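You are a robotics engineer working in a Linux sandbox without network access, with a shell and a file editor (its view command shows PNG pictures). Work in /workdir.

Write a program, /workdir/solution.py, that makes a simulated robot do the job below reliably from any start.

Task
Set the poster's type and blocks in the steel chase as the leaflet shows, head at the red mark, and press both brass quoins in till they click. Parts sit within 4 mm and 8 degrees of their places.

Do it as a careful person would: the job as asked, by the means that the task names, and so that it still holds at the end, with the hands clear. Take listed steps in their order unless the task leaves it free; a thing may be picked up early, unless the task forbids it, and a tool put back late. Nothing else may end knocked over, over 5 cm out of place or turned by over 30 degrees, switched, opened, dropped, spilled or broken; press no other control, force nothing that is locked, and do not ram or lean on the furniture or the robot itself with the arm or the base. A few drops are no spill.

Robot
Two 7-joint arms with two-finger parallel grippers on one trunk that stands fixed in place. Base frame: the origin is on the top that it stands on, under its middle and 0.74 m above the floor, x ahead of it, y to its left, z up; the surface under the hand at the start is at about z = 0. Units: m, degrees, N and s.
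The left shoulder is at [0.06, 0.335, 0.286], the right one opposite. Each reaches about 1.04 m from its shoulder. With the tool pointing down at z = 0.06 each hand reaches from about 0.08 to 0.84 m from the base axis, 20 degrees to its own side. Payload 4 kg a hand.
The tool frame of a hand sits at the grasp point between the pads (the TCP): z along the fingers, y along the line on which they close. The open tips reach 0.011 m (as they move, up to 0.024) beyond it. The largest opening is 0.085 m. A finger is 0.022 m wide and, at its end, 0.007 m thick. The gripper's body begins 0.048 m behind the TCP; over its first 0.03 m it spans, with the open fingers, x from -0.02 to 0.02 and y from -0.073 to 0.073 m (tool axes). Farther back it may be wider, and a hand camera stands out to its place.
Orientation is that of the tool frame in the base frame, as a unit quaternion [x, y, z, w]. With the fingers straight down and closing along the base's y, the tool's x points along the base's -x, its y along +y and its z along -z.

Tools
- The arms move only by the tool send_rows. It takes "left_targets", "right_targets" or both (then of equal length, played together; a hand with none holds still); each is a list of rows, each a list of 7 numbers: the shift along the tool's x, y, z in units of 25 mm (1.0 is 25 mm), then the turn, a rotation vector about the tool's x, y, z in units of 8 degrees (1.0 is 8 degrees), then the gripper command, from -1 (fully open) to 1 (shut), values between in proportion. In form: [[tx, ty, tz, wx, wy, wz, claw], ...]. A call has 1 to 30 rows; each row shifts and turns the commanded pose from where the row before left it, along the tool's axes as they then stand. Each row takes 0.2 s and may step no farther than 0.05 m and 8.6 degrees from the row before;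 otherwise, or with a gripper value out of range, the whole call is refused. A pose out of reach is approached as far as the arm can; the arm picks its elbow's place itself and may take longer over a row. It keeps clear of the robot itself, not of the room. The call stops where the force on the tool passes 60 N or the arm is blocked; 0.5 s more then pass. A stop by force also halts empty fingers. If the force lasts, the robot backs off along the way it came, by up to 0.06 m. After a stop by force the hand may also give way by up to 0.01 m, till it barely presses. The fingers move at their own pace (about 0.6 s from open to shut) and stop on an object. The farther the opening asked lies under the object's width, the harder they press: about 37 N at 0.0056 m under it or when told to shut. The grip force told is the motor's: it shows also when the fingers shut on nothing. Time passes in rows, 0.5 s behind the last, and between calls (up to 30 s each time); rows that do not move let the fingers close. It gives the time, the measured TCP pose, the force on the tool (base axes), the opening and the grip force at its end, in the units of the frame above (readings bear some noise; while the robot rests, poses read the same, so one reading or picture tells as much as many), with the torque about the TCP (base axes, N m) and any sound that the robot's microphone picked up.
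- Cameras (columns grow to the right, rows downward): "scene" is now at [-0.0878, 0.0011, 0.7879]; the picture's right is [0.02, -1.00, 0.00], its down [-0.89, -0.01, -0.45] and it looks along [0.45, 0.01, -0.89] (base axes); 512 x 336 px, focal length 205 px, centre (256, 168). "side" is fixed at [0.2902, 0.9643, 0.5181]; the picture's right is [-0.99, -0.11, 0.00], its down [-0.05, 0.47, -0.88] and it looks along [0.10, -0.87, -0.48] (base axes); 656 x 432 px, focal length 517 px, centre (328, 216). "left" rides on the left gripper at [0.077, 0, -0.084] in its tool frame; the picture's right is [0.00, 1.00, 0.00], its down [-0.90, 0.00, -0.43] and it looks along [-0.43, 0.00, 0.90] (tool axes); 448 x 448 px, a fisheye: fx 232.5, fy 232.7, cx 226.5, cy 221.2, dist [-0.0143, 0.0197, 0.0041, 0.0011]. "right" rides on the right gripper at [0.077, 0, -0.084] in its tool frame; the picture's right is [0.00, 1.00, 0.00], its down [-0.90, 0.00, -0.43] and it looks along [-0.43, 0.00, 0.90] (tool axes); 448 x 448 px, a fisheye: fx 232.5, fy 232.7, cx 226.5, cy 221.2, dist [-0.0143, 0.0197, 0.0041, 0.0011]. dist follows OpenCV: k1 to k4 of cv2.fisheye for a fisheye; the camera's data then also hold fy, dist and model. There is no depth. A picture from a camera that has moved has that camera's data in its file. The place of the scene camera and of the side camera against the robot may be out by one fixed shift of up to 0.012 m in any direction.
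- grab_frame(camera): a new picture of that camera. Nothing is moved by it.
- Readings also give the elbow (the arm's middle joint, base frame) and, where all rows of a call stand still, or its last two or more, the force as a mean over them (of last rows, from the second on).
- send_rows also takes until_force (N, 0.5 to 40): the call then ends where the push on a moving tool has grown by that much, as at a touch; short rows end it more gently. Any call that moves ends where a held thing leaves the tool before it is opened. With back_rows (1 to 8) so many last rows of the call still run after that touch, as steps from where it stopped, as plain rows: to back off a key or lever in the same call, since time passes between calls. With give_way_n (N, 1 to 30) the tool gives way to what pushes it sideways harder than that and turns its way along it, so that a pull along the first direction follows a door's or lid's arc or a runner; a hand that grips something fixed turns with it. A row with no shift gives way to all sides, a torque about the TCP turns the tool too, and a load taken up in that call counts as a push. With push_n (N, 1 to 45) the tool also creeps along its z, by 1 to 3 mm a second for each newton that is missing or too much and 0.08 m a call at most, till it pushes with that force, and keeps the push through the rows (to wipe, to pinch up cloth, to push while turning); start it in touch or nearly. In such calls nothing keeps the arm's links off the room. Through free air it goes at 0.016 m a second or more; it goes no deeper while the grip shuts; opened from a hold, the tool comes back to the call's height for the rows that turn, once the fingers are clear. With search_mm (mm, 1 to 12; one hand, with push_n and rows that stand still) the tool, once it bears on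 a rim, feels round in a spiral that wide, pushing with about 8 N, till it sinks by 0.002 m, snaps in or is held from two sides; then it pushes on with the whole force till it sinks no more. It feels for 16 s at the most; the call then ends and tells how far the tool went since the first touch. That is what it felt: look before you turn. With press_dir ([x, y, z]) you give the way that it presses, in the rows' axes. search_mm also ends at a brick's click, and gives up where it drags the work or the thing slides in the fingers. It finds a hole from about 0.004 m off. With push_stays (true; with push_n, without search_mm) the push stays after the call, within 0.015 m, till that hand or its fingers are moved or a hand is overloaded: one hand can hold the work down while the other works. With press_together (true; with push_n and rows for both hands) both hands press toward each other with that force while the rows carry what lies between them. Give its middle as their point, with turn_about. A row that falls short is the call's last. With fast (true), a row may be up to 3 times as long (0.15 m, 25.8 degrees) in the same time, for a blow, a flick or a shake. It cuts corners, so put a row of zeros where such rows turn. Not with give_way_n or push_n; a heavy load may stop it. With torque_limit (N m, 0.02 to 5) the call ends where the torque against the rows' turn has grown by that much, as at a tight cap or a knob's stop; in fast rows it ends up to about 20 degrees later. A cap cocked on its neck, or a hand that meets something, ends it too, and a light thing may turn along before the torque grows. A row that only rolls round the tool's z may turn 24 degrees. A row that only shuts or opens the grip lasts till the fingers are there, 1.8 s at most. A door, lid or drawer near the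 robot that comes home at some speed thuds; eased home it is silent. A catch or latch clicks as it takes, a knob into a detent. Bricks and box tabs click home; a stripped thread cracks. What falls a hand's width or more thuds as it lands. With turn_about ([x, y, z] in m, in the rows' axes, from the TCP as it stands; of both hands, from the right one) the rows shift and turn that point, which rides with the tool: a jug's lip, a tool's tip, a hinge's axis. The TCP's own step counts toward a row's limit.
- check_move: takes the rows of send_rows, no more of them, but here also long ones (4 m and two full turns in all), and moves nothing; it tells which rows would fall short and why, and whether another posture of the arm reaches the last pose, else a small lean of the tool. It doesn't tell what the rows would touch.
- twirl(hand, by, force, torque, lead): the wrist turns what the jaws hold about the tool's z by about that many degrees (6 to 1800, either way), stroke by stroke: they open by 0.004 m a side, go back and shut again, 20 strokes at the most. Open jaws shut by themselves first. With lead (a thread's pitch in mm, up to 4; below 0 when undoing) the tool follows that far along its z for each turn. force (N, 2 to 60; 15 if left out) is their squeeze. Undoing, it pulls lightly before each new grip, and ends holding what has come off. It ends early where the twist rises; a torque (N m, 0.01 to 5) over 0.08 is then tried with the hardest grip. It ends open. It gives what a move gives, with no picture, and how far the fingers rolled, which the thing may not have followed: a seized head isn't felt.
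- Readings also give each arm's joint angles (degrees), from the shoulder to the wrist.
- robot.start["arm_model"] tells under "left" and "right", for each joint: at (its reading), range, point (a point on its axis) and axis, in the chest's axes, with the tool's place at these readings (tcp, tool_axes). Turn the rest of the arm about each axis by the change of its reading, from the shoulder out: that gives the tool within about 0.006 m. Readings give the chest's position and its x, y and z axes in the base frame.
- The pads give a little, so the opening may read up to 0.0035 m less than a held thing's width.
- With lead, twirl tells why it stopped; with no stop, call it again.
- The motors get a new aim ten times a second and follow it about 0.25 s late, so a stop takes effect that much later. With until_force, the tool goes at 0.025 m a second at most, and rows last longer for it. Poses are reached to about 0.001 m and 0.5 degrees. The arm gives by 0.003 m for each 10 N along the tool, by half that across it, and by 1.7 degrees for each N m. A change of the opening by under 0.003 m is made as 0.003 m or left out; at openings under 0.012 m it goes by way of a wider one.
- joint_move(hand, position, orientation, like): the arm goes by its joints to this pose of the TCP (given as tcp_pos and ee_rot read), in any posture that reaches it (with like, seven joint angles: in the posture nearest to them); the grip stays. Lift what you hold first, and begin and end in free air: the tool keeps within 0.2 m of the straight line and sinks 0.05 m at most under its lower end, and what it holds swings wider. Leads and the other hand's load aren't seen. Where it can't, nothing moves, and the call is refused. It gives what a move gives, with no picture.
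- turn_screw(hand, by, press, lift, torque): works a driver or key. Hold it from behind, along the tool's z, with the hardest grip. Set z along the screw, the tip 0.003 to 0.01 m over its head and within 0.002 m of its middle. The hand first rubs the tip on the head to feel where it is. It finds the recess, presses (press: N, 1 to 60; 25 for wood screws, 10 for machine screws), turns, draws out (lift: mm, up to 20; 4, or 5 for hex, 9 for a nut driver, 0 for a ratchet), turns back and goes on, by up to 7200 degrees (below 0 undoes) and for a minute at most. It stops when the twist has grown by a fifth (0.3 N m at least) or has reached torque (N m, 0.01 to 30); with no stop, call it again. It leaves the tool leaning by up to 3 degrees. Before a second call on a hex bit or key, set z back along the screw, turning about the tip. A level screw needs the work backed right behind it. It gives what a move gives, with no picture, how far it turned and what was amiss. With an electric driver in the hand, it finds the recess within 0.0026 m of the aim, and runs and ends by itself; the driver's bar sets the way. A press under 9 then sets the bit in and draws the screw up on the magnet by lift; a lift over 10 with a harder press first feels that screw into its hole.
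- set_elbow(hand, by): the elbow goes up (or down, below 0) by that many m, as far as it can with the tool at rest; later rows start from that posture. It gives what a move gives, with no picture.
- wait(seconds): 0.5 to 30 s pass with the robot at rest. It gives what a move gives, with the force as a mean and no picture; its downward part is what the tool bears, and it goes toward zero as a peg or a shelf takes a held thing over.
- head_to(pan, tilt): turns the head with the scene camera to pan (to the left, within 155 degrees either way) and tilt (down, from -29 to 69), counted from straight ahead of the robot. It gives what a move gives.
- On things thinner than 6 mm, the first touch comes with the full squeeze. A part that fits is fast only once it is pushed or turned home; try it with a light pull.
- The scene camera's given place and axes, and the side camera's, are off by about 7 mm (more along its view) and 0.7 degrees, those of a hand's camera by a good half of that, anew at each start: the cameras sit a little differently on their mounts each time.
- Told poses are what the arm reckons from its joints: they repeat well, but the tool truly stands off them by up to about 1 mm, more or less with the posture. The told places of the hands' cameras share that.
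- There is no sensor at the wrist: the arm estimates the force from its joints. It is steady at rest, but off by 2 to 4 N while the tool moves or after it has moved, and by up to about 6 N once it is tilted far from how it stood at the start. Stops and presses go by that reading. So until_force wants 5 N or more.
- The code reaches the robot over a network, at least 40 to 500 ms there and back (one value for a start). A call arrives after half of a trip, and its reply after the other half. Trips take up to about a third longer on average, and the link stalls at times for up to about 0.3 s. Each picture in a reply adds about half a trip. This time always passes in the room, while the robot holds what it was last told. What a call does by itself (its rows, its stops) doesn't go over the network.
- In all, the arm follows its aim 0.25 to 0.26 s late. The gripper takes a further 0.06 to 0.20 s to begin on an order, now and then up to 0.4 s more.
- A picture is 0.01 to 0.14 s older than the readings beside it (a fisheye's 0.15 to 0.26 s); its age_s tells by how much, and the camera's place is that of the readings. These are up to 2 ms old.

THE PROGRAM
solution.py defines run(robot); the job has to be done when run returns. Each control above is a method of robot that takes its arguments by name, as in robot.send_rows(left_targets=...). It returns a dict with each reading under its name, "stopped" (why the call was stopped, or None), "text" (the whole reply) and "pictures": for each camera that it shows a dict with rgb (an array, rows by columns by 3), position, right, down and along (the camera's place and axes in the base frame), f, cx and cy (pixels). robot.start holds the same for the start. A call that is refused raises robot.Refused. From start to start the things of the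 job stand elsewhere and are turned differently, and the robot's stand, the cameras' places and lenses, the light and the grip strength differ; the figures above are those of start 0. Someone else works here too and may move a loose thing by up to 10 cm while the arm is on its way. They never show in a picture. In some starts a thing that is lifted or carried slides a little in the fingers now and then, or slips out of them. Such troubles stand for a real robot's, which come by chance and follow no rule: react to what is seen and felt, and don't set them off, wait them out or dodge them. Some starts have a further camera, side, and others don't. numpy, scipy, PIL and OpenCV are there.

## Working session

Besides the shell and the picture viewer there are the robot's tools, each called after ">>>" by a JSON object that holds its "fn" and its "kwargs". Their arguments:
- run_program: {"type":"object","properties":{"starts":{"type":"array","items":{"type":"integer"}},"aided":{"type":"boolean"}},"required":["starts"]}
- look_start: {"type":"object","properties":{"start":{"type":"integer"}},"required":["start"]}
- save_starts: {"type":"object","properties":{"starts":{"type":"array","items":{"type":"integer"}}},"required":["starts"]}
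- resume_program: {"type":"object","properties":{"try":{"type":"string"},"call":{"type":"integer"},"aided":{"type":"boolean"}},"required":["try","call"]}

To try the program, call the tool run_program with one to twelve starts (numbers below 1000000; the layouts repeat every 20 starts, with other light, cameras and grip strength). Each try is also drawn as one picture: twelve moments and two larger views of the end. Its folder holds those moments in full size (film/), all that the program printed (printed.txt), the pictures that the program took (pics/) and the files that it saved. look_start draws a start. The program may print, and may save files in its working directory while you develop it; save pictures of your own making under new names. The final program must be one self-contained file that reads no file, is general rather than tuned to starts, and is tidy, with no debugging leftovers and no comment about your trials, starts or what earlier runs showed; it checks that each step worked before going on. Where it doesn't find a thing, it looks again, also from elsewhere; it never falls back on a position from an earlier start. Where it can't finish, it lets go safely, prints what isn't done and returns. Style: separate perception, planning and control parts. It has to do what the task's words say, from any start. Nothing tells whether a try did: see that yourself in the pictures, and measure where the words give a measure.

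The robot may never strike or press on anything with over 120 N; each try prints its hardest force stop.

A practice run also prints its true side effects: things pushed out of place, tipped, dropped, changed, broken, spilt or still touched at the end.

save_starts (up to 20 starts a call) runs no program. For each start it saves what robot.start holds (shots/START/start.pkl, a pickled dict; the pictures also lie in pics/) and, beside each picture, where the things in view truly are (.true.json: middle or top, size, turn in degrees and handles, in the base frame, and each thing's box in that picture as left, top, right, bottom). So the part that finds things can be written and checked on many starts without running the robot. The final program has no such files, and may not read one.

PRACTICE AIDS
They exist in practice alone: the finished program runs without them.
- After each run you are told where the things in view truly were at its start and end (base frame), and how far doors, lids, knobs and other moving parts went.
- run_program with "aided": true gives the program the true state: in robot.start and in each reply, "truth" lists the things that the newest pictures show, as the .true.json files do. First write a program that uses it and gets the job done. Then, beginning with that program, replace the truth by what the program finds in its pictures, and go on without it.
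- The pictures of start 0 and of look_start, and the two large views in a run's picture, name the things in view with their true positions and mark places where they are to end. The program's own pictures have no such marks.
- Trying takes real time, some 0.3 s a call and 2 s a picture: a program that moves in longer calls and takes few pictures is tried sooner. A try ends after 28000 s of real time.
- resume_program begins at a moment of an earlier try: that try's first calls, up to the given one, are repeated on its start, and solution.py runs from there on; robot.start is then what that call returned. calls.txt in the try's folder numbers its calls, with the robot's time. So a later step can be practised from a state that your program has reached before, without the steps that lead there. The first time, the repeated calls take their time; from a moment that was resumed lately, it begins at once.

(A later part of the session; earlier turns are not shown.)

```bash
cd /workdir && cat src/a_head.py src/b_things.py src/c_view.py
```

```text
"""Sets the poster forme in the steel chase and locks it with the two quoins.

Lengths are in millimetres and angles in degrees; a pose is a 4 x 4 matrix in the base frame.
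The file has four parts: what the things look like, perception, planning and control.
"""
import contextlib
import functools
import itertools
import math
from collections import Counter, namedtuple

import cv2
import numpy as np
from scipy import ndimage
from scipy.spatial.transform import Rotation

X, Y, Z = np.eye(3)


def pose(rotation=np.eye(3), place=(0, 0, 0)):
    result = np.eye(4)
    result[:3, :3], result[:3, 3] = rotation, place
    return result


def shift(x=0.0, y=0.0, z=0.0):
    return pose(place=(x, y, z))


def turn(vector):
    """The pose that turns by a rotation vector."""
    return pose(cv2.Rodrigues(np.radians(np.asarray(vector, float)))[0])


def inverse(frame):
    return pose(frame[:3, :3].T, -frame[:3, :3].T @ frame[:3, 3])


def apply(frame, points):
    return np.asarray(points) @ frame[:3, :3].T + frame[:3, 3]


def rotation_vector(frame):
    return Rotation.from_matrix(frame[:3, :3]).as_rotvec(degrees=True)


def nudged(frame, step):
    """The pose shifted along and turned about its own axes by a vector of six."""
    return frame @ shift(*step[:3]) @ turn(step[3:])


def offset(frame, other):
    """The vector of six that nudges one pose onto the other."""
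    between = inverse(frame) @ other
    return np.concatenate([between[:3, 3], rotation_vector(between)])


def apart(frame, other):
    """Distance and angle between two poses."""
    step = offset(frame, other)
    return np.linalg.norm(step[:3]), np.linalg.norm(step[3:])


def level_distance(point, other):
    return np.linalg.norm((point - other)[..., :2], axis=-1)


def unit(vectors):
    return vectors / (np.linalg.norm(vectors, axis=-1, keepdims=True) + 1e-12)


def heading(vector):
    return math.degrees(math.atan2(vector[1], vector[0]))


def wrapped(angle):
    return (angle + 180) % 360 - 180


def swing(start, end):
    """The rotation vector of the shortest turn from one direction to another."""
    normal = np.cross(start, end)
    return unit(normal) * math.degrees(math.atan2(np.linalg.norm(normal), start @ end))


class Boxes(namedtuple("Boxes", "frames halves")):
    """A body made of boxes: the pose of each one's middle and its half sizes."""

    @staticmethod
    def spanning(*spans):
        spans = np.array(spans, float)
        return Boxes(np.array([shift(*middle) for middle in spans.mean(2)]), np.ptp(spans, axis=2) / 2)

    @staticmethod
    def post(x, y, radius, foot, top):
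        """An eight-sided column."""
        frames = [shift(x, y, (foot + top) / 2) @ turn(yaw * Z) for yaw in (0, 45, 90, 135)]
        return Boxes(np.array(frames), np.tile([radius, 0.42 * radius, (top - foot) / 2], (4, 1)))

    @staticmethod
    def joined(bodies):
        return Boxes(*(np.concatenate(arrays) for arrays in zip(*bodies)))

    def at(self, frame):
        return Boxes(frame @ self.frames, self.halves)

    def only(self, chosen):
        return Boxes(self.frames[chosen], self.halves[chosen])

    def points(self, count=2):
        """A lattice of points in each box; two a side gives the corners."""
        lattice = np.array(list(itertools.product(np.linspace(-1, 1, count), repeat=3)))
        turned = (lattice * self.halves[:, None]) @ self.frames[:, :3, :3].transpose(0, 2, 1)
        return turned + self.frames[:, None, :3, 3]

    def hide(self, points, eye, grown=-0.2):
        """For each point, whether a box lies between it and the eye."""
        start = (points - self.frames[:, None, :3, 3]) @ self.frames[:, :3, :3]
        way = (eye - points) @ self.frames[:, :3, :3] + 1e-9
        half = self.halves[:, None] + grown
        near, far = (-half - start) / way, (half - start) / way
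        enter, leave = np.minimum(near, far).max(2), np.maximum(near, far).min(2)
        return (np.maximum(enter, 0) < np.minimum(leave, 1)).any(0)

    def gap(self, other, enough=40.0):
        """The least gap to another body along separating axes, up to `enough`; negative on overlap."""
        between = other.frames[None, :, :3, 3] - self.frames[:, None, :3, 3]
        extents = [np.einsum("nij,nj->ni", np.abs(body.frames[:, :3, :3]), body.halves) for body in (self, other)]
        i, j = np.nonzero((np.abs(between) - extents[0][:, None] - extents[1]).max(2) < enough)
        mine, theirs = self.frames[i, :3, :3].transpose(0, 2, 1), other.frames[j, :3, :3].transpose(0, 2, 1)
        crossed = np.cross(mine[:, :, None], theirs[:, None]).reshape(-1, 9, 3)
        axes = np.concatenate([mine, theirs, unit(crossed + 1e-6)], axis=1).transpose(0, 2, 1)
        reach = self.halves[i, None] @ np.abs(mine @ axes) + other.halves[j, None] @ np.abs(theirs @ axes)
        return (np.abs(between[i, j, None] @ axes) - reach).max(axis=(1, 2)).min(initial=enough)


# ======================================================================================
# The things: their shapes, and the forme that the leaflet shows
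# ======================================================================================

TABLE, PAPER, PALE, BROWN, INK, BLUE, GREEN, BRASS = range(8)

# Points along edges. An outer edge shows where either of its two faces does, any other where
# both do. `dark` points to the darker side where that is known, and is zero elsewhere.
Edges = namedtuple("Edges", "points along face other_face outer dark")


def edge(start, end, spacing, face, other_face, outer=False, dark=(0, 0, 0)):
    start, end = np.array(start, float), np.array(end, float)
    count = max(1, round(np.linalg.norm(end - start) / spacing))
    return [(start + (end - start) * (i + 0.5) / count, unit(end - start), face, other_face, outer, dark)
            for i in range(count)]


def box_edges(span, spacing):
    samples = []
    for axis, first, second in itertools.product(range(3), (0, 1), (0, 1)):
        a, b = (axis + 1) % 3, (axis + 2) % 3
        ends = np.zeros((2, 3))
        ends[:, axis], ends[:, a], ends[:, b] = span[axis], span[a][first], span[b][second]
        samples += edge(*ends, spacing, np.eye(3)[a] * (2 * first - 1), np.eye(3)[b] * (2 * second - 1), True)
    return samples


def outline_edges(outline, foot, top, spacing, darker=1):
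    """The edges of a flat or raised figure that lies to the left of its outline."""
    samples = []
    for start, end in zip(outline, outline[1:] + outline[:1]):
        inward = np.cross(Z, unit(np.subtract((*end, 0), (*start, 0))))
        for height, wall in [(top, Z)] if top == foot else [(top, inward), (foot, -inward)]:
            samples += edge((*start, height), (*end, height), spacing, Z, wall, dark=darker * inward)
    return samples


def bundled(samples):
    return Edges(*(np.array(column) for column in zip(*samples)))


def rectangle(left, right, low, high):
    return [(left, low), (right, low), (right, high), (left, high)]


def arc(x, y, radius, start, end):
    angles = np.radians(np.linspace(start, end, 9 if radius > 5 else 5))
    return [(x + radius * math.cos(angle), y + radius * math.sin(angle)) for angle in angles]


def half_turned(outline):
    return outline + [(-x, -y) for x, y in outline]


class Shape:
    """A kind of part. Its frame is in the middle of its body: x along the line, y to the head, z up."""

    def __init__(self, name, size, top, sides, figure=(), relief=0.0, knob=None, reversible=False):
        self.name, self.top, self.sides, self.reversible = name, top, sides, reversible
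        self.figure, self.relief = figure, relief
        self.half = np.array(size) / 2
        width, length, height = self.half
        self.spans = [((-width, width), (-length, length), (-height, height))]
        if knob:
            self.spans.append(((-knob[0] / 2, knob[0] / 2), (-knob[1] / 2, knob[1] / 2), (height, height + knob[2])))
        self.solid = self.bulk = Boxes.spanning(*self.spans)
        if relief:
            raised = ((2 - width, width - 2), (3 - length, length - 3), (height, height + relief))
            self.bulk = Boxes.spanning(*self.spans, raised)
        blank = np.ones((401, 401), np.uint8)
        if figure:
            cv2.fillPoly(blank, [np.round(np.array(line) * 5 + 200).astype(np.int32) for line in figure], 0)
        self.ink_distances = cv2.distanceTransform(blank, cv2.DIST_L2, 3) / 5
        self.is_stick, self.is_quoin = top == PALE, top == BRASS
        ways = (90,) if reversible else (90, -90)
        lengthwise, crosswise = (X, Y) if width > length else (Y, X)
        self.postures = [[np.eye(4)], [], []] if self.is_stick else [
            [np.eye(4)], [turn(way * lengthwise) for way in ways], [turn(way * crosswise) for way in ways + (180,)]]

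    @functools.lru_cache(maxsize=None)
    def surface(self):
        """Points spread over the faces, with their normals, materials and shares of the area."""
        samples = []
        for span, axis, side in itertools.product(self.spans, range(3), (0, 1)):
            on_top = (axis, side) == (2, 1)
            spacing = 3.3 if on_top and self.figure else 7.0
            ticks = [np.linspace(low, high, 2 * round((high - low) / spacing) + 1)[1::2] for low, high in span]
            ticks[axis] = [span[axis][side]]
            for point in np.array(list(itertools.product(*ticks))):
                raised = on_top and self.relief > 0 and self.inked(point)
                samples.append((point + raised * self.relief * Z, np.eye(3)[axis] * (2 * side - 1),
                                INK if raised else self.top if on_top else self.sides, spacing ** 2))
        return tuple(np.array(column) for column in zip(*samples))

    def inked(self, points, margin=0.0):
        cells = np.clip(np.round(points[..., :2] * 5 + 200), 0, 400).astype(int)
        return self.ink_distances[cells[..., 1], cells[..., 0]] <= margin

    @functools.lru_cache(maxsize=None)
    def edges(self, spacing=1.6):
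        width, length, height = self.half
        samples = [sample for span in self.spans for sample in box_edges(span, spacing)]
        if self.relief:
            for outline in self.figure:
                samples += outline_edges(outline, height, height + self.relief, spacing)
        elif self.figure:
            border = rectangle(3.2 - width, width - 3.2, 3.2 - length, length - 3.2)
            samples += outline_edges(border[::-1], height - 0.8, height, spacing)
        return bundled(samples)

    def hides(self, points, eye):
        hidden = self.solid.hide(points, eye)
        if self.relief and eye[2] > self.half[2] + self.relief:
            blur = ~self.inked(points, 1.0) * np.linalg.norm(eye) / 110
            for level in self.half[2] + self.relief * np.array([0.5, 0.99]):
                share = (level - points[:, 2]) / (eye[2] - points[:, 2])
                hidden |= (share > 0) & self.inked(points + share[:, None] * (eye - points), blur)
        return hidden


class Chase:
    """The steel frame. Its own frame is in the middle of its floor, y toward the red mark."""

    inner = np.array([80.25, 98.2])
    outer = np.array([92.3, 110.2])
    foot, rim = -4.5, 11.5
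    head_mark = (-22.2, 22.2, 100.4, 110.2)
    quoin_marks = [(-66.2, -17.9, -106.6, -102.4), (17.9, 66.2, -106.6, -102.4)]

    def __init__(self):
        (x, y), (far_x, far_y), height = self.inner, self.outer, (self.foot, self.rim)
        self.solid = self.bulk = Boxes.spanning(
            ((-far_x, -x), (-far_y, far_y), height), ((x, far_x), (-far_y, far_y), height),
            ((-far_x, far_x), (-far_y, -y), height), ((-far_x, far_x), (y, far_y), height),
            ((-far_x, far_x), (-far_y, far_y), (self.foot, 0)))

    @functools.lru_cache(maxsize=None)
    def edges(self, spacing=3.0):
        (x, y), (far_x, far_y) = self.inner, self.outer
        samples = outline_edges(rectangle(-far_x, far_x, -far_y, far_y), self.rim, self.rim, spacing, 0)
        samples += outline_edges(rectangle(-x, x, -y, y), self.rim, self.rim, spacing, 0)
        samples += outline_edges(rectangle(-x, x, -y, y), 0, 0, spacing, -1)
        for mark in [self.head_mark] + self.quoin_marks:
            samples += outline_edges(rectangle(*mark), self.rim + 0.1, self.rim + 0.1, spacing, 0)
        return bundled(samples)

    def hides(self, points, eye):
        return self.solid.hide(points, eye)


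class OpenPads:
    """The outline of the two open finger pads in the tool's frame, as the hand's camera sees it."""

    @staticmethod
    def edges():
        samples = []
        for side in (-1, 1):
            inside, outside = 42.66 * side, 49.07 * side
            samples += edge((-10.9, inside, -20), (-10.9, inside, 6), 1, X, X, dark=X)
            samples += edge((-6, inside, 11.05), (6, inside, 11.05), 1, X, X, dark=-Z)
            samples += edge((11, inside + side, 7.6), (11, outside - side, 7.6), 0.5, X, X, dark=-Z)
            samples += edge((11, outside, 0), (11, outside, 6), 1, X, X, dark=-side * Y)
        return bundled(samples)

    @staticmethod
    def hides(points, _eye):
        return np.zeros(len(points), bool)


def wood_type(name, width, *figure, reversible=False):
    return Shape(name, (width, 40, 20), BROWN, BROWN, figure, relief=3.0, reversible=reversible)


CHASE = Chase()
T = wood_type("letter T", 33.6, [(-3.75, -17), (3.75, -17), (3.75, 10), (14.6, 10), (14.6, 17), (-14.6, 17),
                                 (-14.6, 10), (-3.75, 10)])
N = wood_type("letter N", 38.9, half_turned([(-17.3, -17), (-9.7, -17), (9.8, 5.9), (9.8, -17), (17.3, -17)]),
              reversible=True)
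I = wood_type("letter I", 18.8, half_turned([(-7.2, -17), (7.2, -17), (7.2, -10.7), (3.75, -10.7), (3.75, 10.7),
                                             (7.2, 10.7)]), reversible=True)
R = wood_type("letter R", 35.2, [(-15.3, -17), (-7.2, -17), (2.8, -5), (8, -5), (8, -17), (15.4, -17), (15.4, 17)]
              + arc(-3.3, 6, 11.1, 90, 254), [(8, 10), (8, 2)] + arc(-3.3, 6, 4.1, 270, 90))
P = wood_type("letter P", 32.0, [(6.4, -5), (6.4, -17), (13.9, -17), (13.9, 17)] + arc(-2.3, 6, 11.1, 90, 270),
              [(6.4, 10), (6.4, 2)] + arc(-2.3, 6, 4.1, 270, 90))
E = wood_type("letter E", 26.4, [(-11.1, -17), (11.1, -17), (11.1, 17), (-11.1, 17), (-11.1, 10), (3.6, 10),
                                 (3.6, 3.3), (-8, 3.3), (-8, -3.3), (3.6, -3.3), (3.6, -10), (-11.1, -10)])
L = wood_type("letter L", 24.9, [(-10.3, -17), (10.3, -17), (10.3, 17), (2.8, 17), (2.8, -10), (-10.3, -10)])
A = wood_type("letter A", 36.0, [(-15.7, -17), (-8.2, -17), (-6, -10.2), (6, -10.2), (8.2, -17), (15.7, -17),
                                 (4.7, 17), (-4.7, 17)], [(-3.9, -3.7), (0, 8.4), (3.9, -3.7)])
S = wood_type("letter S", 27.8, half_turned([(11.6, -17), (11.6, -10)] + arc(-1.2, -6.75, 3.35, 270, 90)
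                                            + arc(1.2, 6.75, 10.35, -90, 90)), reversible=True)
STAR = wood_type("star ornament", 21.2, half_turned([(0, -14), (2.4, -3.3), (8.8, 0), (2.4, 3.3)]), reversible=True)
< truncated lines 330-333 >
... block", (72, 54, 23), GREEN, BROWN,
             [[(-24, -7.5), (-14, -12), (-8, -9.5), (-1, -4), (8, 1), (28, 6.3), (19, 11.5), (4, 14), (-10, 12),
               (-21, 8), (-26.5, 3)]])
LONG_STICK = Shape("long stick", (159, 14, 14), PALE, PALE, reversible=True)
SHORT_STICK = Shape("short stick", (14.6, 54, 14), PALE, PALE, reversible=True)
QUOIN = Shape("quoin", (48, 17.7, 14), BRASS, BRASS, knob=(27.3, 10, 11), reversible=True)

# The leaflet's steps from the head down, each line from left to right as seen from the foot.
LEAFLET = [[T, N, I, R, P], [LONG_STICK], [FISH, SHORT_STICK, FERN], [LONG_STICK],
           [STAR, E, L, A, S, STAR], [LONG_STICK], [QUOIN, QUOIN]]
BOARD_TOP = 6.0


# ======================================================================================
# The hand's shape
# ======================================================================================

WIDE_OPEN = 85.0
CAMERA_PLACE = np.array([77.0, 0.0, -84.0])
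PAD_HALF_WIDTH, PAD_THICKNESS = 11.0, 7.0


def tip_reach(opening):
    """How far the finger tips stand beyond the tool's origin."""
    return math.sqrt(57.5 ** 2 - (opening / 2 - 5.7) ** 2) - 33.0


@functools.lru_cache(maxsize=200)
def hand_body(opening):
    """The hand in the tool's frame: five boxes for each finger, the palm, then what lies behind it."""
    tip, inside = tip_reach(opening), opening / 2
    knuckle = max((58 - inside) / math.sin(math.radians(27)), 40)
    finger = Boxes.joined([
        Boxes.spanning(((-PAD_HALF_WIDTH, PAD_HALF_WIDTH), (inside, inside + PAD_THICKNESS), (tip - 38, tip)),
                       ((-8, 8), (inside + 1, inside + 14), (tip - 40, tip - 6)),
                       ((-19.5, 19.5), (inside, inside + 29), (-90, tip - 38))),
        Boxes.spanning(((-10, 10), (-8, 0), (-34, 0)), ((-19.5, 19.5), (-25, 0), (-knuckle, -34))).at(
            shift(0, inside + 14, tip - 9.5) @ turn(27 * X))])
    return Boxes.joined([finger, finger.at(turn(180 * Z)), Boxes.spanning(
        ((-20, 20), (-60, 60), (-106, -55)), ((-38, 38), (-38, 38), (-265, -104)), ((-56, -30), (-18, 18), (-124, -85)),
        ((36, 101), (-15, 15), (-132, -83)), ((30, 82), (-48, 48), (-174, -140)), ((-48, 48), (-48, 48), (-360, -265)))])


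# ======================================================================================
# Perception
# ======================================================================================


class Camera:
    """What is learnt about one camera: how it truly sits on its mount, and how it renders the board's wood."""

    def __init__(self):
        self.error = np.eye(4)
        self.wood = None


class View:
    """One picture, with the place it was taken from and the pixels that the robot does not cover."""

    def __init__(self, picture, camera, limbs, tool=None, opening=WIDE_OPEN):
        axes = Rotation.from_matrix(np.column_stack([picture[key] for key in ("right", "down", "along")]))
        self.told = pose(axes.as_matrix(), 1000 * np.array(picture["position"]))
        self.camera, self.tool = camera, tool
        self.image = np.asarray(picture["rgb"], np.float32)
        self.focal = np.array([picture["f"], picture.get("fy", picture["f"])], np.float32)
        self.centre = np.array([picture["cx"], picture["cy"]], np.float32)
        self.fisheye = [float(k) for k in picture["dist"]] if picture.get("model") == "fisheye" else None
        self.open = self._open_pixels(limbs, opening)

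    @property
    def frame(self):
        return self.told @ self.camera.error

    @property
    def eye(self):
        return self.frame[:3, 3]

    def lens(self, x, y, z):
        """Column and row of points given in the camera's own axes."""
        if self.fisheye:
            radius = np.sqrt(x * x + y * y) + 1e-6
            angle = np.arctan2(radius, z)
            square, (k1, k2, k3, k4) = angle * angle, self.fisheye
            scale = angle * (1 + square * (k1 + square * (k2 + square * (k3 + square * k4)))) / radius
        else:
            scale = 1 / np.maximum(z, 1)
        return self.centre[0] + self.focal[0] * x * scale, self.centre[1] + self.focal[1] * y * scale

    def project(self, points):
        return np.stack(self.lens(*np.moveaxis(apply(inverse(self.frame), points), -1, 0)), axis=-1)

    def sample(self, pixels, image=None):
        """Interpolated values at a two-dimensional array of pixel positions."""
        return cv2.remap(self.image if image is None else image, pixels.astype(np.float32), None,
                         cv2.INTER_CUBIC, borderMode=cv2.BORDER_REPLICATE)

    def shows(self, pixels):
        cells = np.clip(np.round(pixels), 0, np.array(self.open.shape[::-1]) - 1).astype(int)
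        return self.open[cells[..., 1], cells[..., 0]]

    def _open_pixels(self, limbs, opening):
        rows, columns = self.image.shape[:2]
        covered = np.full((rows, columns), 1 if self.fisheye else 0, np.uint8)
        cv2.circle(covered, (columns // 2, rows // 2), int(0.56 * columns), 0, -1)
        cv2.rectangle(covered, (0, 0), (columns - 1, rows - 1), 1, 3)
        for start, end, radius in limbs:
            for point in np.linspace(start, end, 25):
                way = point - self.eye
                if way @ self.frame[:3, 2] > max(radius, 0.3 * np.linalg.norm(way)):
                    across = unit(np.cross(way, X))
                    ring = [point + apply(turn(unit(way) * angle), radius * across) for angle in range(0, 360, 45)]
                    cv2.fillConvexPoly(covered, self.project(ring).astype(np.int32), 1)
        if self.tool is not None:
            for box in hand_body(round(opening)).only(slice(11)).at(self.tool).points(3):
                cv2.fillConvexPoly(covered, cv2.convexHull(self.project(box).astype(np.int32)), 1)
        return cv2.dilate(covered, np.ones((5, 5), np.uint8)) == 0


# ---- Fitting a shape's edges to pictures ----

# For each edge point in sight: how far off the nearest edge in the picture is (pixels), how clear
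# that edge is (0 to 1), and how its place changes as the point moves (pixels a millimetre).
Matches = namedtuple("Matches", "points miss weight slope")


def edges_in_sight(shape, frame, view, others):
    edges, eye = shape.edges(), apply(inverse(frame), view.eye)
    toward = unit(eye - edges.points)
    facing = np.stack([(toward * edges.face).sum(1), (toward * edges.other_face).sum(1)])
    most, least = facing.max(0), facing.min(0)
    chosen = np.where(edges.outer, (most > 0.15) & ((least < 0) | (least > 0.12)), (least > 0) & (most > 0.15))
    chosen &= ~shape.hides(edges.points, eye) & (np.abs((toward * edges.along).sum(1)) < 0.97)
    points = apply(frame, edges.points)
    chosen &= view.shows(view.project(points))
    if others is not None and chosen.any():
        chosen[chosen] = ~others.hide(points[chosen] + 2 * unit(view.eye - points[chosen]), view.eye, 0.5)
    return points[chosen], edges.along[chosen] @ frame[:3, :3].T, edges.dark[chosen] @ frame[:3, :3].T


def match_edges(shape, frame, view, reach, others=None):
    points, along, dark = edges_in_sight(shape, frame, view, others)
    if not len(points):
        return Matches(points, np.zeros(0), np.zeros(0), points)
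    pixels = view.project(points)
    change = view.project(points[:, None] + 0.5 * np.eye(3)) - view.project(points[:, None] - 0.5 * np.eye(3))
    tangent = unit(np.einsum("ni,nij->nj", along, change))
    normal = tangent[:, ::-1] * (-1, 1)
    slope = np.einsum("nij,nj->ni", change, normal)
    steps = np.arange(-reach - 1, reach + 1.01, 0.25)
    line = pixels[:, None] + steps[:, None] * normal[:, None]
    profile = sum(view.sample(line + side * tangent[:, None]) for side in (-1.2, 0, 1.2)) / 3
    rise = (profile[:, 4:] - profile[:, :-4]) / (profile.mean(axis=(1, 2), keepdims=True) + 25)
    strength = np.linalg.norm(rise, axis=2)
    before, here, after = strength[:, :-2], strength[:, 1:-1], strength[:, 2:]
    right_way = rise[:, 1:-1, 0] * (slope * dark).sum(1)[:, None] <= 0
    steps = steps[3:-3]
    appeal = ((here >= before) & (here > after) & right_way) * here * np.exp(-1.4 * (steps / reach) ** 2)
    best = np.arange(len(points)), appeal.argmax(1)
    bend = np.minimum(before[best] - 2 * here[best] + after[best], -1e-9)
    miss = steps[best[1]] + np.clip(0.125 * (before[best] - after[best]) / bend, -0.25, 0.25)
    return Matches(points, miss, (appeal[best] > 0) * np.clip((here[best] - 0.035) / 0.1, 0, 1), slope)


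def leverage(matches, frame):
    """How the matched edges move in the picture when they are nudged in the given frame."""
    slope, arm = matches.slope @ frame[:3, :3], apply(inverse(frame), matches.points)
    return np.hstack([slope, np.radians(np.cross(arm, slope))])


def robust_step(rows, matches, drift, slack, scale):
    """The step that best closes the misses, held back by how far the unknowns may drift."""
    rows = np.vstack(rows)
    miss, weight = (np.concatenate([getattr(each, key) for each in matches]) for key in ("miss", "weight"))
    stiffness, step = 1 / np.square(slack), np.zeros(len(drift))
    for _ in range(5):
        weighted = rows.T * (weight / (1 + ((miss - rows @ step) / scale) ** 2))
        step = np.linalg.solve(weighted @ rows + np.diag(stiffness), weighted @ miss - stiffness * drift)
    return step


def fit_edges(shape, guess, views, slack, others=None, reaches=(4, 3, 2, 1.5)):
    """The pose near the guess at which the shape's edges lie on those in the pictures."""
    frame = guess
    for reach in reaches:
        matches = [match_edges(shape, frame, view, reach, others) for view in views]
        rows = [leverage(each, frame) for each in matches]
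        frame = nudged(frame, robust_step(rows, matches, offset(guess, frame), slack, reach / 3))
    return frame


def edge_support(shape, frame, views, others=None):
    """The share of the shape's edge points in sight that the pictures bear out, and their number."""
    matches = [match_edges(shape, frame, view, 2, others) for view in views]
    found = np.concatenate([(np.abs(each.miss) < 0.9) * np.minimum(4 * each.weight, 1) for each in matches])
    return (found.mean() if len(found) else 0.0), len(found)


# ---- Finding the chase, and learning the cameras from it ----


def table_grid(cell, height):
    """Points over the table top: rows run along x and columns along y."""
    x, y = np.meshgrid(np.arange(0, 760, cell), np.arange(-800, 800, cell), indexing="ij")
    return np.stack([x, y, np.full(x.shape, height)], axis=-1).astype(float)


def chase_looks(image):
    """Brightness and two hues, which tell wood, steel and the red mark apart in any light."""
    red, green, blue = np.moveaxis(np.log(np.maximum(image, 0) + 12), -1, 0)
    return np.stack([0.3 * green, 1.5 * (red - green), 1.5 * (green - blue)], axis=-1).astype(np.float32)


def spot_chase(view):
    """The chase's rough pose anywhere in the view and how like it the picture is there (up to 1)."""
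    cell, span = 4, 39
    grid = table_grid(cell, BOARD_TOP - CHASE.foot + CHASE.rim)
    plan = chase_looks(view.sample(view.project(grid), cv2.GaussianBlur(view.image, (0, 0), 0.6)))
    drawing = np.full((8 * span + 1, 8 * span + 1, 3), (190, 155, 105), np.float32)
    (x, y), (far_x, far_y) = CHASE.inner, CHASE.outer
    patches = [((-far_x, far_x, -far_y, far_y), (65, 62, 62)), ((-x, x, -y, y), (140, 133, 128)),
               (CHASE.head_mark, (200, 65, 55))] + [(mark, (190, 150, 70)) for mark in CHASE.quoin_marks]
    for patch, colour in patches:
        left, right, low, high = np.round(np.array(patch) + cell * span).astype(int)
        drawing[left:right, low:high] = colour
    drawing, best = chase_looks(cv2.GaussianBlur(drawing, (0, 0), 2.5)), (-1, None)
    for yaw in range(0, 360, 5):
        warp = cv2.getRotationMatrix2D((cell * span, cell * span), yaw, 1) / cell
        template = cv2.warpAffine(drawing, warp, (2 * span + 1,) * 2, borderMode=cv2.BORDER_REPLICATE)[5:-5, 5:-5]
        _, likeness, _, (column, row) = cv2.minMaxLoc(cv2.matchTemplate(plan, template, cv2.TM_CCOEFF_NORMED))
        if likeness > best[0]:
            best = likeness, shift(*grid[row + span - 5, column + span - 5] - CHASE.rim * Z) @ turn(yaw * Z)
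    return best[1], best[0]


def wood_colour(views, chase):
    """The colour of the board round the chase."""
    x, y = CHASE.outer + 22
    ring = apply(chase, bundled(outline_edges(rectangle(-x, x, -y, y), CHASE.foot, CHASE.foot, 4)).points)
    seen = [view.sample(view.project(ring[None]))[0][view.shows(view.project(ring))] for view in views]
    logs = np.log(np.maximum(np.concatenate(seen), 1))
    level = logs.mean(1, keepdims=True)
    unclipped = logs[:, 0] <= max(math.log(215), np.percentile(logs[:, 0], 15))
    return np.exp(np.median((logs - level)[unclipped], axis=0) + np.median(level)).astype(np.float32)


def calibrate(camera, views, chase):
    """Finds how a hand camera sits from its pictures of the chase and of its own open fingers.

    Returns the chase's pose."""
    pads, first = OpenPads(), views[0]
    blend = View.__new__(View)
    blend.__dict__.update(first.__dict__, image=sum(view.image for view in views) / len(views),
                          open=np.ones_like(first.open))

    def pad_match(place):
        camera.error = shift(*place)
        matches = match_edges(pads, first.tool, blend, 4)
        return (matches.weight * np.exp(-(matches.miss / 3) ** 2)).sum()

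    sideways = np.arange(-6, 6.1, 1.5)
    camera.error = shift(*max(itertools.product(sideways, sideways, np.arange(-15, 15.1, 3)), key=pad_match))
    slack = np.array([3, 3, 6, 0.5, 0.5, 0.5, 30, 30, 0.5, 0.1, 0.1, 10])

    def adjust(frame, pictures, reaches):
        level = frame
        for reach in reaches:
            matches = [match_edges(pads, first.tool, blend, reach)]
            rows = [np.hstack([-leverage(matches[0], blend.frame), np.zeros((len(matches[0].miss), 6))])]
            for view in pictures:
                found = match_edges(CHASE, frame, view, reach)
                matches.append(found._replace(weight=0.2 * found.weight))
                rows.append(np.hstack([-leverage(found, view.frame), leverage(found, frame)]))
            drift = np.concatenate([offset(np.eye(4), camera.error), offset(level, frame)])
            step = robust_step(rows, matches, drift, slack, reach / 3)
            camera.error, frame = nudged(camera.error, step[:6]), nudged(frame, step[6:])
        return frame

    adjust(chase, [], (4, 3, 2))
    return adjust(snap_chase(chase, first), views, (4, 4, 3, 3, 2, 2, 2))


def snap_chase(guess, view, others=None):
    """The chase's exact pose from a guess that may be a finger's breadth out."""
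    slack = (20, 20, 0.1, 0.02, 0.02, 10)
    fits = [fit_edges(CHASE, guess @ shift(x, y), [view], slack, others, (8, 6, 4, 2))
            for x, y in itertools.product((-16, -8, 0, 8, 16), repeat=2)]
    return max(fits, key=lambda frame: edge_support(CHASE, frame, [view], others)[0])
```

```bash
cd /workdir && cat src/d_find.py
```

```text
# ---- Finding the parts ----

# Each material's shades as a line through (red over green, green over blue, brightness), all as
# logarithms and with the board's wood rendered as WOOD.
WOOD = np.array([200, 168, 118], np.float32)
PALETTE = {
    TABLE: [(-0.04, 0.11, -0.8), (-0.05, 0.11, -0.25)],
    PAPER: [(0.03, 0.09, -0.25), (0.04, 0.1, 0.2)],
    PALE: [(0.18, 0.37, -0.6), (0.16, 0.33, 0.1), (0.02, 0.25, 0.28)],
    BROWN: [(0.27, 0.35, -0.5), (0.31, 0.5, -0.2), (0.39, 0.64, -1.1), (0.28, 0.48, -1.3), (0.25, 0.33, -1.9)],
    INK: [(0.06, 0.04, -0.85), (0.12, 0.1, -1.5), (0.05, 0.04, -2.3), (-0.02, 0.05, -1.3)],
    BLUE: [(-0.08, -0.11, -1.2), (-0.05, -0.1, 0.1), (-0.21, -0.33, -0.55), (-0.25, -0.33, -1.6)],
    GREEN: [(-0.17, 0.17, -0.9), (-0.13, 0.15, 0.15), (-0.35, 0.31, -0.5), (-0.39, 0.28, -1.5)],
    BRASS: [(-0.04, 0.3, 0.38), (0.06, 0.52, 0.35), (0.22, 0.8, 0.1), (0.27, 0.88, -0.6), (0.35, 1.1, -1.2)]}
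SHADE_SPREAD = np.array([0.035, 0.06, 0.25], np.float32)

# A part and how well it was seen (up to 1); zero marks one that is only expected to lie there.
Sighting = namedtuple("Sighting", "quality shape frame")
CREDIBLE, SURE = 0.64, 0.74


def materials(view):
    """For each pixel, how likely it shows each material of the palette."""
    light = cv2.GaussianBlur(view.image, (0, 0), 0.6) * WOOD / view.camera.wood + 10
    red, green, blue = np.moveaxis(np.log(light / (WOOD[1] + 10)), -1, 0)
    shades = np.stack([red - green, green - blue, green], axis=-1) / SHADE_SPREAD
    square, likely = (shades ** 2).sum(2), []
    for line in PALETTE.values():
        line, nearest = np.array(line, np.float32) / SHADE_SPREAD, np.inf
        for start, way in zip(line, np.diff(line, axis=0)):
            along = shades @ way - start @ way
            share = np.clip(along / (way @ way), 0, 1)
            nearest = np.minimum(nearest, start @ start - shades @ (2 * start) + share * (share * (way @ way) - 2 * along))
        likely.append(np.exp(-np.minimum(square + nearest, 60) / 2))
    likely = np.stack(likely, axis=-1) / (sum(likely) + 0.004)[..., None]
    glare = np.clip((view.image[..., :2].min(2) - 218) / 16, 0, 0.9)
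    likely[..., [PALE, BRASS]] = np.maximum(likely[..., [PALE, BRASS]], glare[..., None])
    return likely


def edge_field(image, blur):
    """Thin edges, smoothed to a height of one, as complex numbers whose angle is twice their direction."""
    smooth = cv2.GaussianBlur(image, (0, 0), 0.8)
    level = 4 * (cv2.blur(smooth.mean(2), (5, 5)) + 25)
    across, down = (cv2.Sobel(smooth, cv2.CV_32F, *order) / level[..., None] for order in ((1, 0), (0, 1)))
    doubled = -((across + 1j * down) ** 2).sum(2)
    thin = cv2.Canny((2000 * across).astype(np.int16), (2000 * down).astype(np.int16), 30, 30, L2gradient=True) > 0
    field = thin * np.clip((np.sqrt(np.abs(doubled)) - 0.035) / 0.06, 0, 1) * doubled / (np.abs(doubled) + 1e-9)
    return (ndimage.gaussian_filter(field, blur) * 2.4 * blur).astype(np.complex64)


def picture_edges(view):
    return edge_field(view.image, 1.5)


def likeness(shape, frames, views, others=None):
    """For each pose, how well the pictures show the shape's materials and its edges there (0 to 1 each).

    What the other boxes hide of the shape at the first pose is left out."""
    (points, normals, material, area), edges = shape.surface(), shape.edges(6)
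    everything = np.vstack([points, edges.points, edges.points + edges.along]).T.astype(np.float32)
    first, second = len(points), len(points) + len(edges.points)
    sums = np.zeros((4, len(frames)))
    for view in views:
        seen = (inverse(view.frame) @ frames).astype(np.float32)
        columns, rows = view.lens(*(seen[:, :3, :3] @ everything + seen[:, :3, 3:]).transpose(1, 0, 2))
        height, width = view.open.shape
        cells = (np.clip(rows[:, :second] + 0.5, 0, height - 1).astype(int) * width
                 + np.clip(columns[:, :second] + 0.5, 0, width - 1).astype(int))
        shown = view.open.take(cells) / np.linalg.norm(seen[:, :3, 3], axis=1, keepdims=True)
        if others is not None:
            shown[:, :first] *= ~others.hide(apply(frames[0], points + 1.6 * normals), view.eye, 1.5)
        toward = unit(-np.einsum("kij,ki->kj", seen[:, :3, :3], seen[:, :3, 3]))
        weight = np.maximum(toward @ normals.T - 0.15, 0) * area * shown[:, :first]
        agreement = materials(view).take(cells[:, :first] * len(PALETTE) + material)
        faces = (toward @ edges.face.T > 0).astype(int) + (toward @ edges.other_face.T > 0)
        visible = (faces + edges.outer > 1) * shown[:, first:]
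        course = columns[:, second:] - columns[:, first:second] - 1j * (rows[:, second:] - rows[:, first:second])
        support = (picture_edges(view).take(cells[:, first:]) * course ** 2).real / (np.abs(course) ** 2 + 1e-6)
        sums += [each.sum(1) for each in (weight * agreement, visible * support, weight, visible)]
    return sums[:2] / (sums[2:] + 1e-3)


def settled(shape, frames, ground):
    """The poses raised or lowered until the shape's lowest corner is at the given height."""
    frames = frames.copy()
    frames[..., 2, 3] = ground - (frames[..., 2, :3] @ shape.bulk.points().reshape(-1, 3).T).min(-1)
    return frames


def climb(shape, frames, views, seed):
    """Improves on the best of the poses by ever smaller random changes."""
    random = np.random.default_rng(seed)
    spread = np.array([2.5, 2.5, 3, *(np.minimum(7, 170 / np.hypot(*np.delete(shape.half, i))) for i in range(3))])
    for scale in (1, 1, 0.7, 0.5, 0.35):
        steps = random.normal(size=(14, len(frames), 6)) * spread * scale
        changes = np.tile(np.eye(4), (15, len(frames), 1, 1))
        changes[1:, :, :3, 3] = steps[..., :3]
        changes[1:, :, :3, :3] = Rotation.from_rotvec(
            steps[..., 3:].reshape(-1, 3), degrees=True).as_matrix().reshape(14, -1, 3, 3)
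        frames = (frames @ changes).reshape(-1, 4, 4)
        frames = frames[np.argsort(-likeness(shape, frames, views).sum(0))[:5]]
    return frames[0]


def figure_match(shape, frame, views):
    """How well the dark parts of the top follow the shape's figure, from -1 to 1; a half if it does not show."""
    points, normals, _, _ = shape.surface()
    points = points[(normals[:, 2] > 0) & (np.abs(points[:, :2]) < 0.85 * shape.half[:2]).all(1)]
    shade, inked = [], []
    for view in views:
        pixels = view.project(apply(frame, points))
        shown = view.shows(pixels)
        if shown.any() and unit(view.eye - frame[:3, 3]) @ frame[:3, 2] > 0.3:
            red = np.log(np.maximum(view.sample(pixels[None])[0, shown, 0], 5))
            shade += list(red.mean() - red)
            inked += list(shape.inked(points[shown]))
    in_shadow = 0.15 * (frame[2, 2] < 0.5)
    return np.corrcoef(shade + [0, 0.1], inked + [1, 0])[0, 1] + in_shadow if shade else 0.5


def rate(shape, frame, views, others):
    """How well the pictures bear out the shape at this pose. A stick has only its edges to tell it from the board."""
    support, count = edge_support(shape, frame, views, others)
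    quality = math.sqrt(support * min(count / 40, 1) * likeness(shape, frame[None], views, others)[0, 0])
    if shape.is_stick:
        quality *= math.sqrt(support)
    if shape.figure:
        quality *= 0.6 + 0.5 * min(figure_match(shape, frame, views), 0.8)
    return Sighting(quality, shape, frame)


def examine(shape, guess, views, others, slack=(3, 3, 3, 6, 6, 6)):
    """Fits the shape near the guess, or turned half round if its figure shows that, and rates the fit."""
    sighting = rate(shape, fit_edges(shape, guess, views, slack, others), views, others)
    if not shape.figure or (shape.relief and guess[2, 2] > 0.5):
        return sighting
    turned = sighting.frame @ turn(180 * np.eye(3)[np.abs(guess[2, :3]).argmax()])
    other = rate(shape, fit_edges(shape, turned, views, slack, others), views, others)
    return other if other.quality > sighting.quality + 0.02 else sighting


def find_again(part, views, others, slack):
    """The part about where it was, lying as it did."""
    middle, spins = part.frame[:3, 3], np.linspace(-1, 1, 5) * min(7, 300 / max(part.shape.half))
    frames = np.array([shift(*middle + (x, y, 0)) @ turn(spin * Z) @ shift(*-middle) @ part.frame
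                       for x, y, spin in itertools.product(range(-8, 9, 2), range(-8, 9, 2), spins)])
    guesses = part.frame, frames[likeness(part.shape, frames, views).sum(0).argmax()]
    return max((examine(part.shape, guess, views, others, slack) for guess in guesses), key=lambda each: each.quality)


def find_in_hand(shape, hold, view):
    """How the part sits between the fingers, where it may have slid or swung; None if it is not made out."""
    flat = np.abs(hold[:3, 1]) > 0.7
    slack = np.concatenate([np.where(flat, 0.5, 1.5), np.where(flat, 3, 0.3)])
    steps = itertools.product(range(-8, 9, 2), range(-4, 11, 2), range(-30, 31, 3))
    frames = np.array([view.tool @ shift(x, 0, z + 16) @ turn(pitch * Y) @ shift(z=-16) @ inverse(hold)
                       for x, z, pitch in steps])
    guesses = [view.tool @ inverse(hold), *frames[np.argsort(-likeness(shape, frames, [view]).sum(0))[:3]]]
    fits = [fit_edges(shape, guess, [view], slack) for guess in guesses]
    supports = np.array([edge_support(shape, fit, [view])[0] for fit in fits]) + (0.02, 0, 0, 0)
    return inverse(fits[supports.argmax()]) @ view.tool if supports.max() > 0.55 else None


def best_views(views, point, count=4):
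    """The nearest views that show the point and what lies round it."""
    ring = point + 14 * np.array([X, Y, -X, -Y])
    showing = [view for view in views if view.shows(view.project(ring)).sum() > 2]
    showing.sort(key=lambda view: np.linalg.norm(view.eye - point))
    return [view for view in showing[:count] if np.linalg.norm(view.eye - point) < 460]


def identify(shapes, guess, views, others, ground):
    """Sightings of those of the shapes that might lie about where the guess is, in any posture."""
    lattice, sightings = np.linspace(-6, 6, 4), []
    for rarity in range(3):
        tries = []
        for shape in shapes:
            yaws = (-5, 0, 5) if shape.is_stick else range(0, 360, 15)
            places = np.array([guess @ shift(x, y) @ turn(yaw * Z) for x in lattice for y in lattice for yaw in yaws])
            for posture in shape.postures[rarity]:
                frames = settled(shape, places @ posture, ground)
                scores = likeness(shape, frames, views).sum(0)
                tries.append((scores.max(), shape, frames[np.argsort(-scores)[:8]]))
        for seed, (_, shape, frames) in enumerate((3 * sorted(tries, key=lambda each: -each[0]))[:4]):
            quality, _, frame = examine(shape, climb(shape, frames, views, seed), views, others)
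            afloat = abs(frame[2, 3] - settled(shape, frame, ground)[2, 3])
            sightings.append(Sighting(quality * np.interp(afloat, (9, 20), (1, 0.6)), shape, frame))
        if max(sighting.quality for sighting in sightings) > (SURE if not shapes[0].is_quoin or rarity else 1):
            break
    return sightings


class Plan:
    """Several pictures merged into a map of what shows at one height over the table."""

    CELL = 2

    def __init__(self, views, height):
        self.grid = table_grid(self.CELL, height)
        self.materials = self.edges = self.weight = 0
        for view in views:
            pixels = view.project(self.grid).astype(np.float32)
            steepness = (view.eye[2] - height) / np.linalg.norm(view.eye - self.grid, axis=2)
            weight = (view.shows(pixels) * (steepness > 0.5) * steepness ** 4).astype(np.float32)
            self.materials += weight[..., None] * cv2.remap(materials(view), pixels, None, cv2.INTER_NEAREST)
            self.edges += weight * edge_field(view.sample(pixels), 1.0)
            self.weight += weight
        self.materials /= self.weight[..., None] + 0.02
        self.edges /= self.weight + 0.02

    def cells(self, points):
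        return np.round((points[..., :2] - self.grid[0, 0, :2]) / self.CELL).astype(np.int32)

    def at(self, layer, points):
        cells = np.clip(self.cells(points), 0, np.array(layer.shape) - 1)
        return layer[cells[..., 0], cells[..., 1]]

    def covered(self, boxes, margin):
        mask = np.zeros(self.weight.shape, np.uint8)
        for corners in Boxes(boxes.frames, boxes.halves + margin).points():
            cv2.fillConvexPoly(mask, cv2.convexHull(self.cells(corners)[:, ::-1]), 1)
        return mask > 0

    def rectangles(self, half, kinds, allowed, known):
        """Poses of free-lying rectangles of the given materials, the most convincing first."""
        reach = int(np.hypot(*half) / self.CELL) + 14
        x, y = self.CELL * np.mgrid[-reach:reach + 1, -reach:reach + 1]
        stuff = np.minimum(self.materials[..., kinds].sum(2), 4 * cv2.blur(self.materials[..., kinds[0]], (11, 11)))
        if PALE not in kinds:
            disc = cv2.getStructuringElement(cv2.MORPH_ELLIPSE, (min(half) + 18,) * 2)
            too_large = cv2.erode(np.uint8(cv2.blur(stuff, (7, 7)) > 0.35), disc)
            allowed = allowed & (cv2.dilate(too_large, disc, iterations=2) == 0)
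        ground = np.maximum(self.materials[..., [TABLE, PAPER, PALE]].sum(2), self.covered(Boxes.joined([known, ROBOT_POSTS]), 6))
        best = best_yaw = 0
        for yaw in np.radians(np.arange(0, 180, min(15, 260 / max(half)))):
            local = (x + 1j * y) * np.exp(-1j * yaw)
            beyond = np.abs(local.real) - half[0], np.abs(local.imag) - half[1]
            inside, ring = np.maximum(*beyond) < 0, np.abs(np.maximum(*beyond) - 17) < 3
            ends, sides = (np.maximum(1 - np.abs(a) / self.CELL, 0) * (b < 0) for a, b in (beyond, beyond[::-1]))
            course = (self.edges * np.complex64(np.exp(2j * yaw))).real.copy()
            outlined = np.maximum(cv2.filter2D(course, -1, (ends - sides) / (ends + sides).sum()), 0)
            free = np.clip(2.5 * cv2.filter2D(ground, -1, ring / ring.sum()) - 1, 0, 1)
            filled = cv2.filter2D(stuff, -1, inside / inside.sum())
            score = allowed * free * filled * (outlined + 0.3 * (PALE not in kinds))
            best, best_yaw = np.maximum(best, score), np.where(score > best, math.degrees(yaw), best_yaw)
        peaks = np.argwhere((best == ndimage.maximum_filter(best, 11)) & (best > 0.12))
        peaks = sorted(map(tuple, peaks), key=lambda peak: -best[peak])
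        return [shift(*self.grid[peak]) @ turn(best_yaw[peak] * Z) for peak in peaks[:60]]


# Shapes that look alike from above, with the half size and materials of what shows.
FAMILIES = [((FISH,), (36, 27), [BLUE]), ((FERN,), (36, 27), [GREEN]),
            ((T, N, I, R, P, E, L, A, S, STAR), (13, 20), [BROWN, INK]), ((QUOIN,), (22, 9), [BRASS]),
            ((LONG_STICK,), (79, 7), [PALE]), ((SHORT_STICK,), (7, 27), [PALE]), ((FISH, FERN), (32, 14), [BROWN])]


def find_parts(wanted, views, known, near=None, ground=4.0):
    """Sightings of the wanted shapes, clear of the known boxes and, if given, near a point."""
    plan, wanted, found = Plan(views, ground + 17), list(wanted), []
    allowed = True if near is None else level_distance(plan.grid, near) < 150
    for family, half, kinds in FAMILIES:
        shapes = [shape for shape in family if shape in wanted]
        if not shapes:
            continue
        sightings, misses, standing = [], 0, known.only(known.halves[:, 2] > 3)
        count, taken = sum(shape in family for shape in wanted), plan.covered(standing, 0) & (ground < 12)
        for guess in plan.rectangles(half, kinds, allowed & ~taken, known):
            nearest = best_views(views, guess[:3, 3])
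            if count and misses < 5 and len(nearest) > 1 and not taken[tuple(plan.cells(guess[:3, 3]))]:
                here = identify(shapes, guess, nearest, known, ground)
                best = max(here, key=lambda sighting: sighting.quality)
                sightings += here
                count, misses = count - (best.quality > SURE), misses + (best.quality < CREDIBLE)
                taken |= plan.covered(best.shape.solid.at(best.frame), 2) & (best.quality > CREDIBLE)
        for sighting in sorted(sightings, key=lambda each: -each.quality):
            body = sighting.shape.solid.at(sighting.frame)
            borne = body.gap(known) < 4 or body.points()[..., 2].min() < BOARD_TOP + 9
            if sighting.quality > CREDIBLE and sighting.shape in wanted and borne and body.gap(known) > -3:
                wanted.remove(sighting.shape)
                found.append(sighting)
                known = Boxes.joined([known, body])
    return found


# ---- What is known of the bench ----

ROBOT_POSTS = Boxes.joined([Boxes.post(0, 0, 55, 0, 800)] + [Boxes.post(60, y, 47, 0, 200) for y in (-335, 335)])
ROBOT_SHOULDERS = Boxes.joined([Boxes.post(60, y, 80, 200, 600) for y in (-335, 335)])
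TABLE_TOP = Boxes.spanning(((-500, 1500), (-1500, 1500), (-100, 0)))


def find_board(plan, chase):
    """The pose and half size of the board that the chase lies on."""
    pale = (plan.materials[..., PALE] > 0.5) | plan.covered(CHASE.solid.at(chase), 12)
    patches, _ = ndimage.label(ndimage.binary_opening(ndimage.binary_fill_holes(pale), np.ones((27, 27))))
    wood = plan.grid[patches == patches[tuple(plan.cells(chase[:3, 3]))]]
    middle, _, yaw = cv2.minAreaRect(wood[:, :2].astype(np.float32))
    board = shift(*middle) @ turn((yaw + 90 * round((heading(chase[:3, 0]) - yaw) / 90)) * Z)
    return board, np.abs(apply(inverse(board), wood)).max(0)[:2]


def find_leaflet(plan, far_edge):
    """The leaflet as a slab that leans back behind the board's far edge."""
    along = np.arange(-420, 420, 2.0)
    covers_table = plan.at(plan.materials[..., TABLE], apply(far_edge, along[:, None] * X + 45 * Y)) < 0.5
    runs, _ = ndimage.label(ndimage.binary_closing(covers_table, np.ones(9)))
    longest = along[runs == np.argmax(np.bincount(runs, covers_table))]
    return Boxes.spanning(((longest[0] - 5, longest[-1] + 5), (0, 150), (0, 330))).at(
        far_edge @ shift(0, 12) @ turn(-30 * X))


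def find_wall(plan, far_edge):
    """All that lies beyond where the table is seen to end, as a block."""
    along, beyond = np.arange(-460, 460, 2.0), np.arange(60, 260, 2.0)
    points = apply(far_edge, along[:, None] * X + beyond[:, None, None] * Y)
    table = ((plan.at(plan.materials[..., TABLE], points) > 0.5) & (points[..., 0] < plan.grid[-1, 0, 0])).sum(1)
    end = beyond[np.argmax(np.cumsum(table - 0.6 * np.median(table[:40])))]
    return Boxes.spanning(((-1500, 1500), (end - 20, 900), (0, 1500))).at(far_edge)


class Bench:
    """The chase, the parts and whatever else is in the way, as last seen."""

    def __init__(self, chase, views):
        self.chase, self.loose, self.placed, self.doubted = chase, [], {}, []
        self.plan = Plan(views, BOARD_TOP)
        self.board, self.board_half = find_board(self.plan, chase)
        x, y = self.board_half
        far_edge = self.board @ shift(0, y)
        standing = Boxes.joined([ROBOT_POSTS, find_leaflet(self.plan, far_edge),
                                 Boxes.spanning(((-x, x), (-y, y), (-50, BOARD_TOP))).at(self.board)])
        self.fixtures = Boxes.joined([TABLE_TOP, ROBOT_SHOULDERS, standing, find_wall(self.plan, far_edge)])
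        self.explained = ((self.plan.materials[..., TABLE] > 0.55) | self.plan.covered(standing, 15)
                          | (self.plan.grid[..., 0] < 100))
        self.clutter = None

    def add(self, parts):
        """Takes note of loose parts; what remains unexplained on the table counts as clutter."""
        self.loose += map(self.grounded, parts)
        self.explained |= self.plan.covered(self.things(), 15)
        clutter = cv2.morphologyEx(np.uint8(~self.explained), cv2.MORPH_OPEN, np.ones((15, 15)))
        clutter = cv2.morphologyEx(clutter, cv2.MORPH_CLOSE, np.ones((41, 41))) > 0
        self.clutter = Plan.CELL * (ndimage.distance_transform_edt(clutter) - ndimage.distance_transform_edt(~clutter))

    def forget(self, *parts):
        gone = set(map(id, parts))
        self.loose = [part for part in self.loose if id(part) not in gone]
        self.placed = {slot: part for slot, part in self.placed.items() if id(part) not in gone}

    def place(self, part, slot):
        self.forget(part)
        self.placed[slot] = part

    def unplace(self, slot):
        self.loose.append(self.placed.pop(slot))
        return self.loose[-1]

    def doubt_last_line(self):
        """Marks the parts of the latest line as unseen, so that they are looked at again."""
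        last = max((slot.line for slot in self.placed), default=None)
        self.placed.update({slot: part._replace(quality=0) for slot, part in self.placed.items() if slot.line == last})

    def missing(self):
        """The shapes of the forme that are not known to lie anywhere."""
        shapes = sum(LEAFLET, [])
        for part in [*self.loose, *self.placed.values()]:
            shapes.remove(part.shape)
        return shapes

    def ground_under(self, part, margin):
        """The heights of table, board or chase floor under the part and that far round it."""
        body = part.shape.solid.at(part.frame)
        points = Boxes(body.frames, body.halves + margin).points(5)
        on_board, in_chase = ((np.abs(apply(inverse(frame), points))[..., :2] < half).all(-1)
                              for frame, half in ((self.board, self.board_half), (self.chase, CHASE.outer)))
        return np.where(in_chase, self.chase[2, 3], BOARD_TOP * on_board)

    def over_chase(self, part):
        return self.ground_under(part, -3).max() > BOARD_TOP

    def grounded(self, part):
        """The part laid flat on even ground, if it is seen to lie nearly so or even lower."""
        ground, up, body = self.ground_under(part, 3), part.frame[2, :3], part.shape.solid
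        flat = settled(part.shape, part.frame @ turn(swing(unit(up.round()), up)), ground.max())
        change = np.abs(body.at(flat).points() - body.at(part.frame).points()).max()
        likely = np.ptp(ground) == 0 and np.abs(up).max() > 0.9 and (change < 5 or part.frame[2, 3] < flat[2, 3] + 2)
        return part._replace(frame=flat) if likely else part

    def follow_chase(self, views, held=None, guess=None):
        """Fits the chase afresh and moves what is placed in it along; returns whether it was found."""
        others = [body for body in (self.things() if guess is None else None, held) if body is not None]
        others, best = Boxes.joined(others) if others else None, (0.5, None)
        for x, y in itertools.product((0, -2.5, 2.5), repeat=2):
            start = (self.chase if guess is None else guess) @ shift(x, y)
            frame = fit_edges(CHASE, start, views, (2, 2, 0.02, 0.002, 0.002, 1), others, (3, 2, 1.5))
            support = edge_support(CHASE, frame, views, others)[0] - 0.04 * bool(x or y)
            best = (support, frame) if support > best[0] else best
            if support > 0.9:
                break
        if best[1] is not None:
            moved, self.chase = best[1] @ inverse(self.chase), best[1]
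            self.placed = {slot: part._replace(frame=moved @ part.frame) for slot, part in self.placed.items()}
        return best[1] is not None

    def recheck(self, part, views):
        """Fits the part afresh and returns it as a loose one, or forgets it if it is not about where it was.

        Less is asked of a part that was given up at this place before and has been found there again."""
        self.forget(part)
        upward = np.abs(part.frame[2, :3]) > 0.7
        slack = np.concatenate([np.where(upward, 0.3, 3), np.where(upward, 6, 0.5)])
        again = find_again(part, views, self.things(), slack)
        if len(views) > 1:
            again = self.grounded(examine(part.shape, again.frame, views, self.things()))
            again = examine(part.shape, again.frame, views, self.things(), slack)
        if again.quality < CREDIBLE - 0.12 * sum(apart(frame, part.frame)[0] < 4 for frame in self.doubted[-3:]):
            self.doubted.append(part.frame)
            return None
        self.loose.append(again)
        return again

    def find_afresh(self, views, near=None):
        """Looks for the loose parts again, round a point if one is given; what the pictures miss is kept."""
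        earlier = [part for part in self.loose if near is None or level_distance(part.frame[:3, 3], near) < 125]
        self.forget(*earlier)
        self.add(find_parts(self.missing(), views, self.things(), near))
        for part in earlier:
            if part.shape in self.missing() and part.shape.solid.at(part.frame).gap(self.things()) > -3:
                self.loose.append(part)
                if best_views(views, part.frame[:3, 3]):
                    self.recheck(part, best_views(views, part.frame[:3, 3]))
        for ground in (16, 28):
            if self.missing():
                self.add(find_parts(self.missing(), views, self.things(), near, ground))

    def things(self, without=None):
        """The chase and the parts as boxes."""
        parts = [part for part in [*self.loose, *self.placed.values()] if part is not without]
        return Boxes.joined([CHASE.bulk.at(self.chase)] + [part.shape.bulk.at(part.frame) for part in parts])

    def obstacles(self, without=None):
        return Boxes.joined([self.things(without), self.fixtures])

    def depth_in_clutter(self, points):
        """How far each point lies within the ground plan of things of unknown height."""
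        return self.plan.at(self.clutter, points)
```

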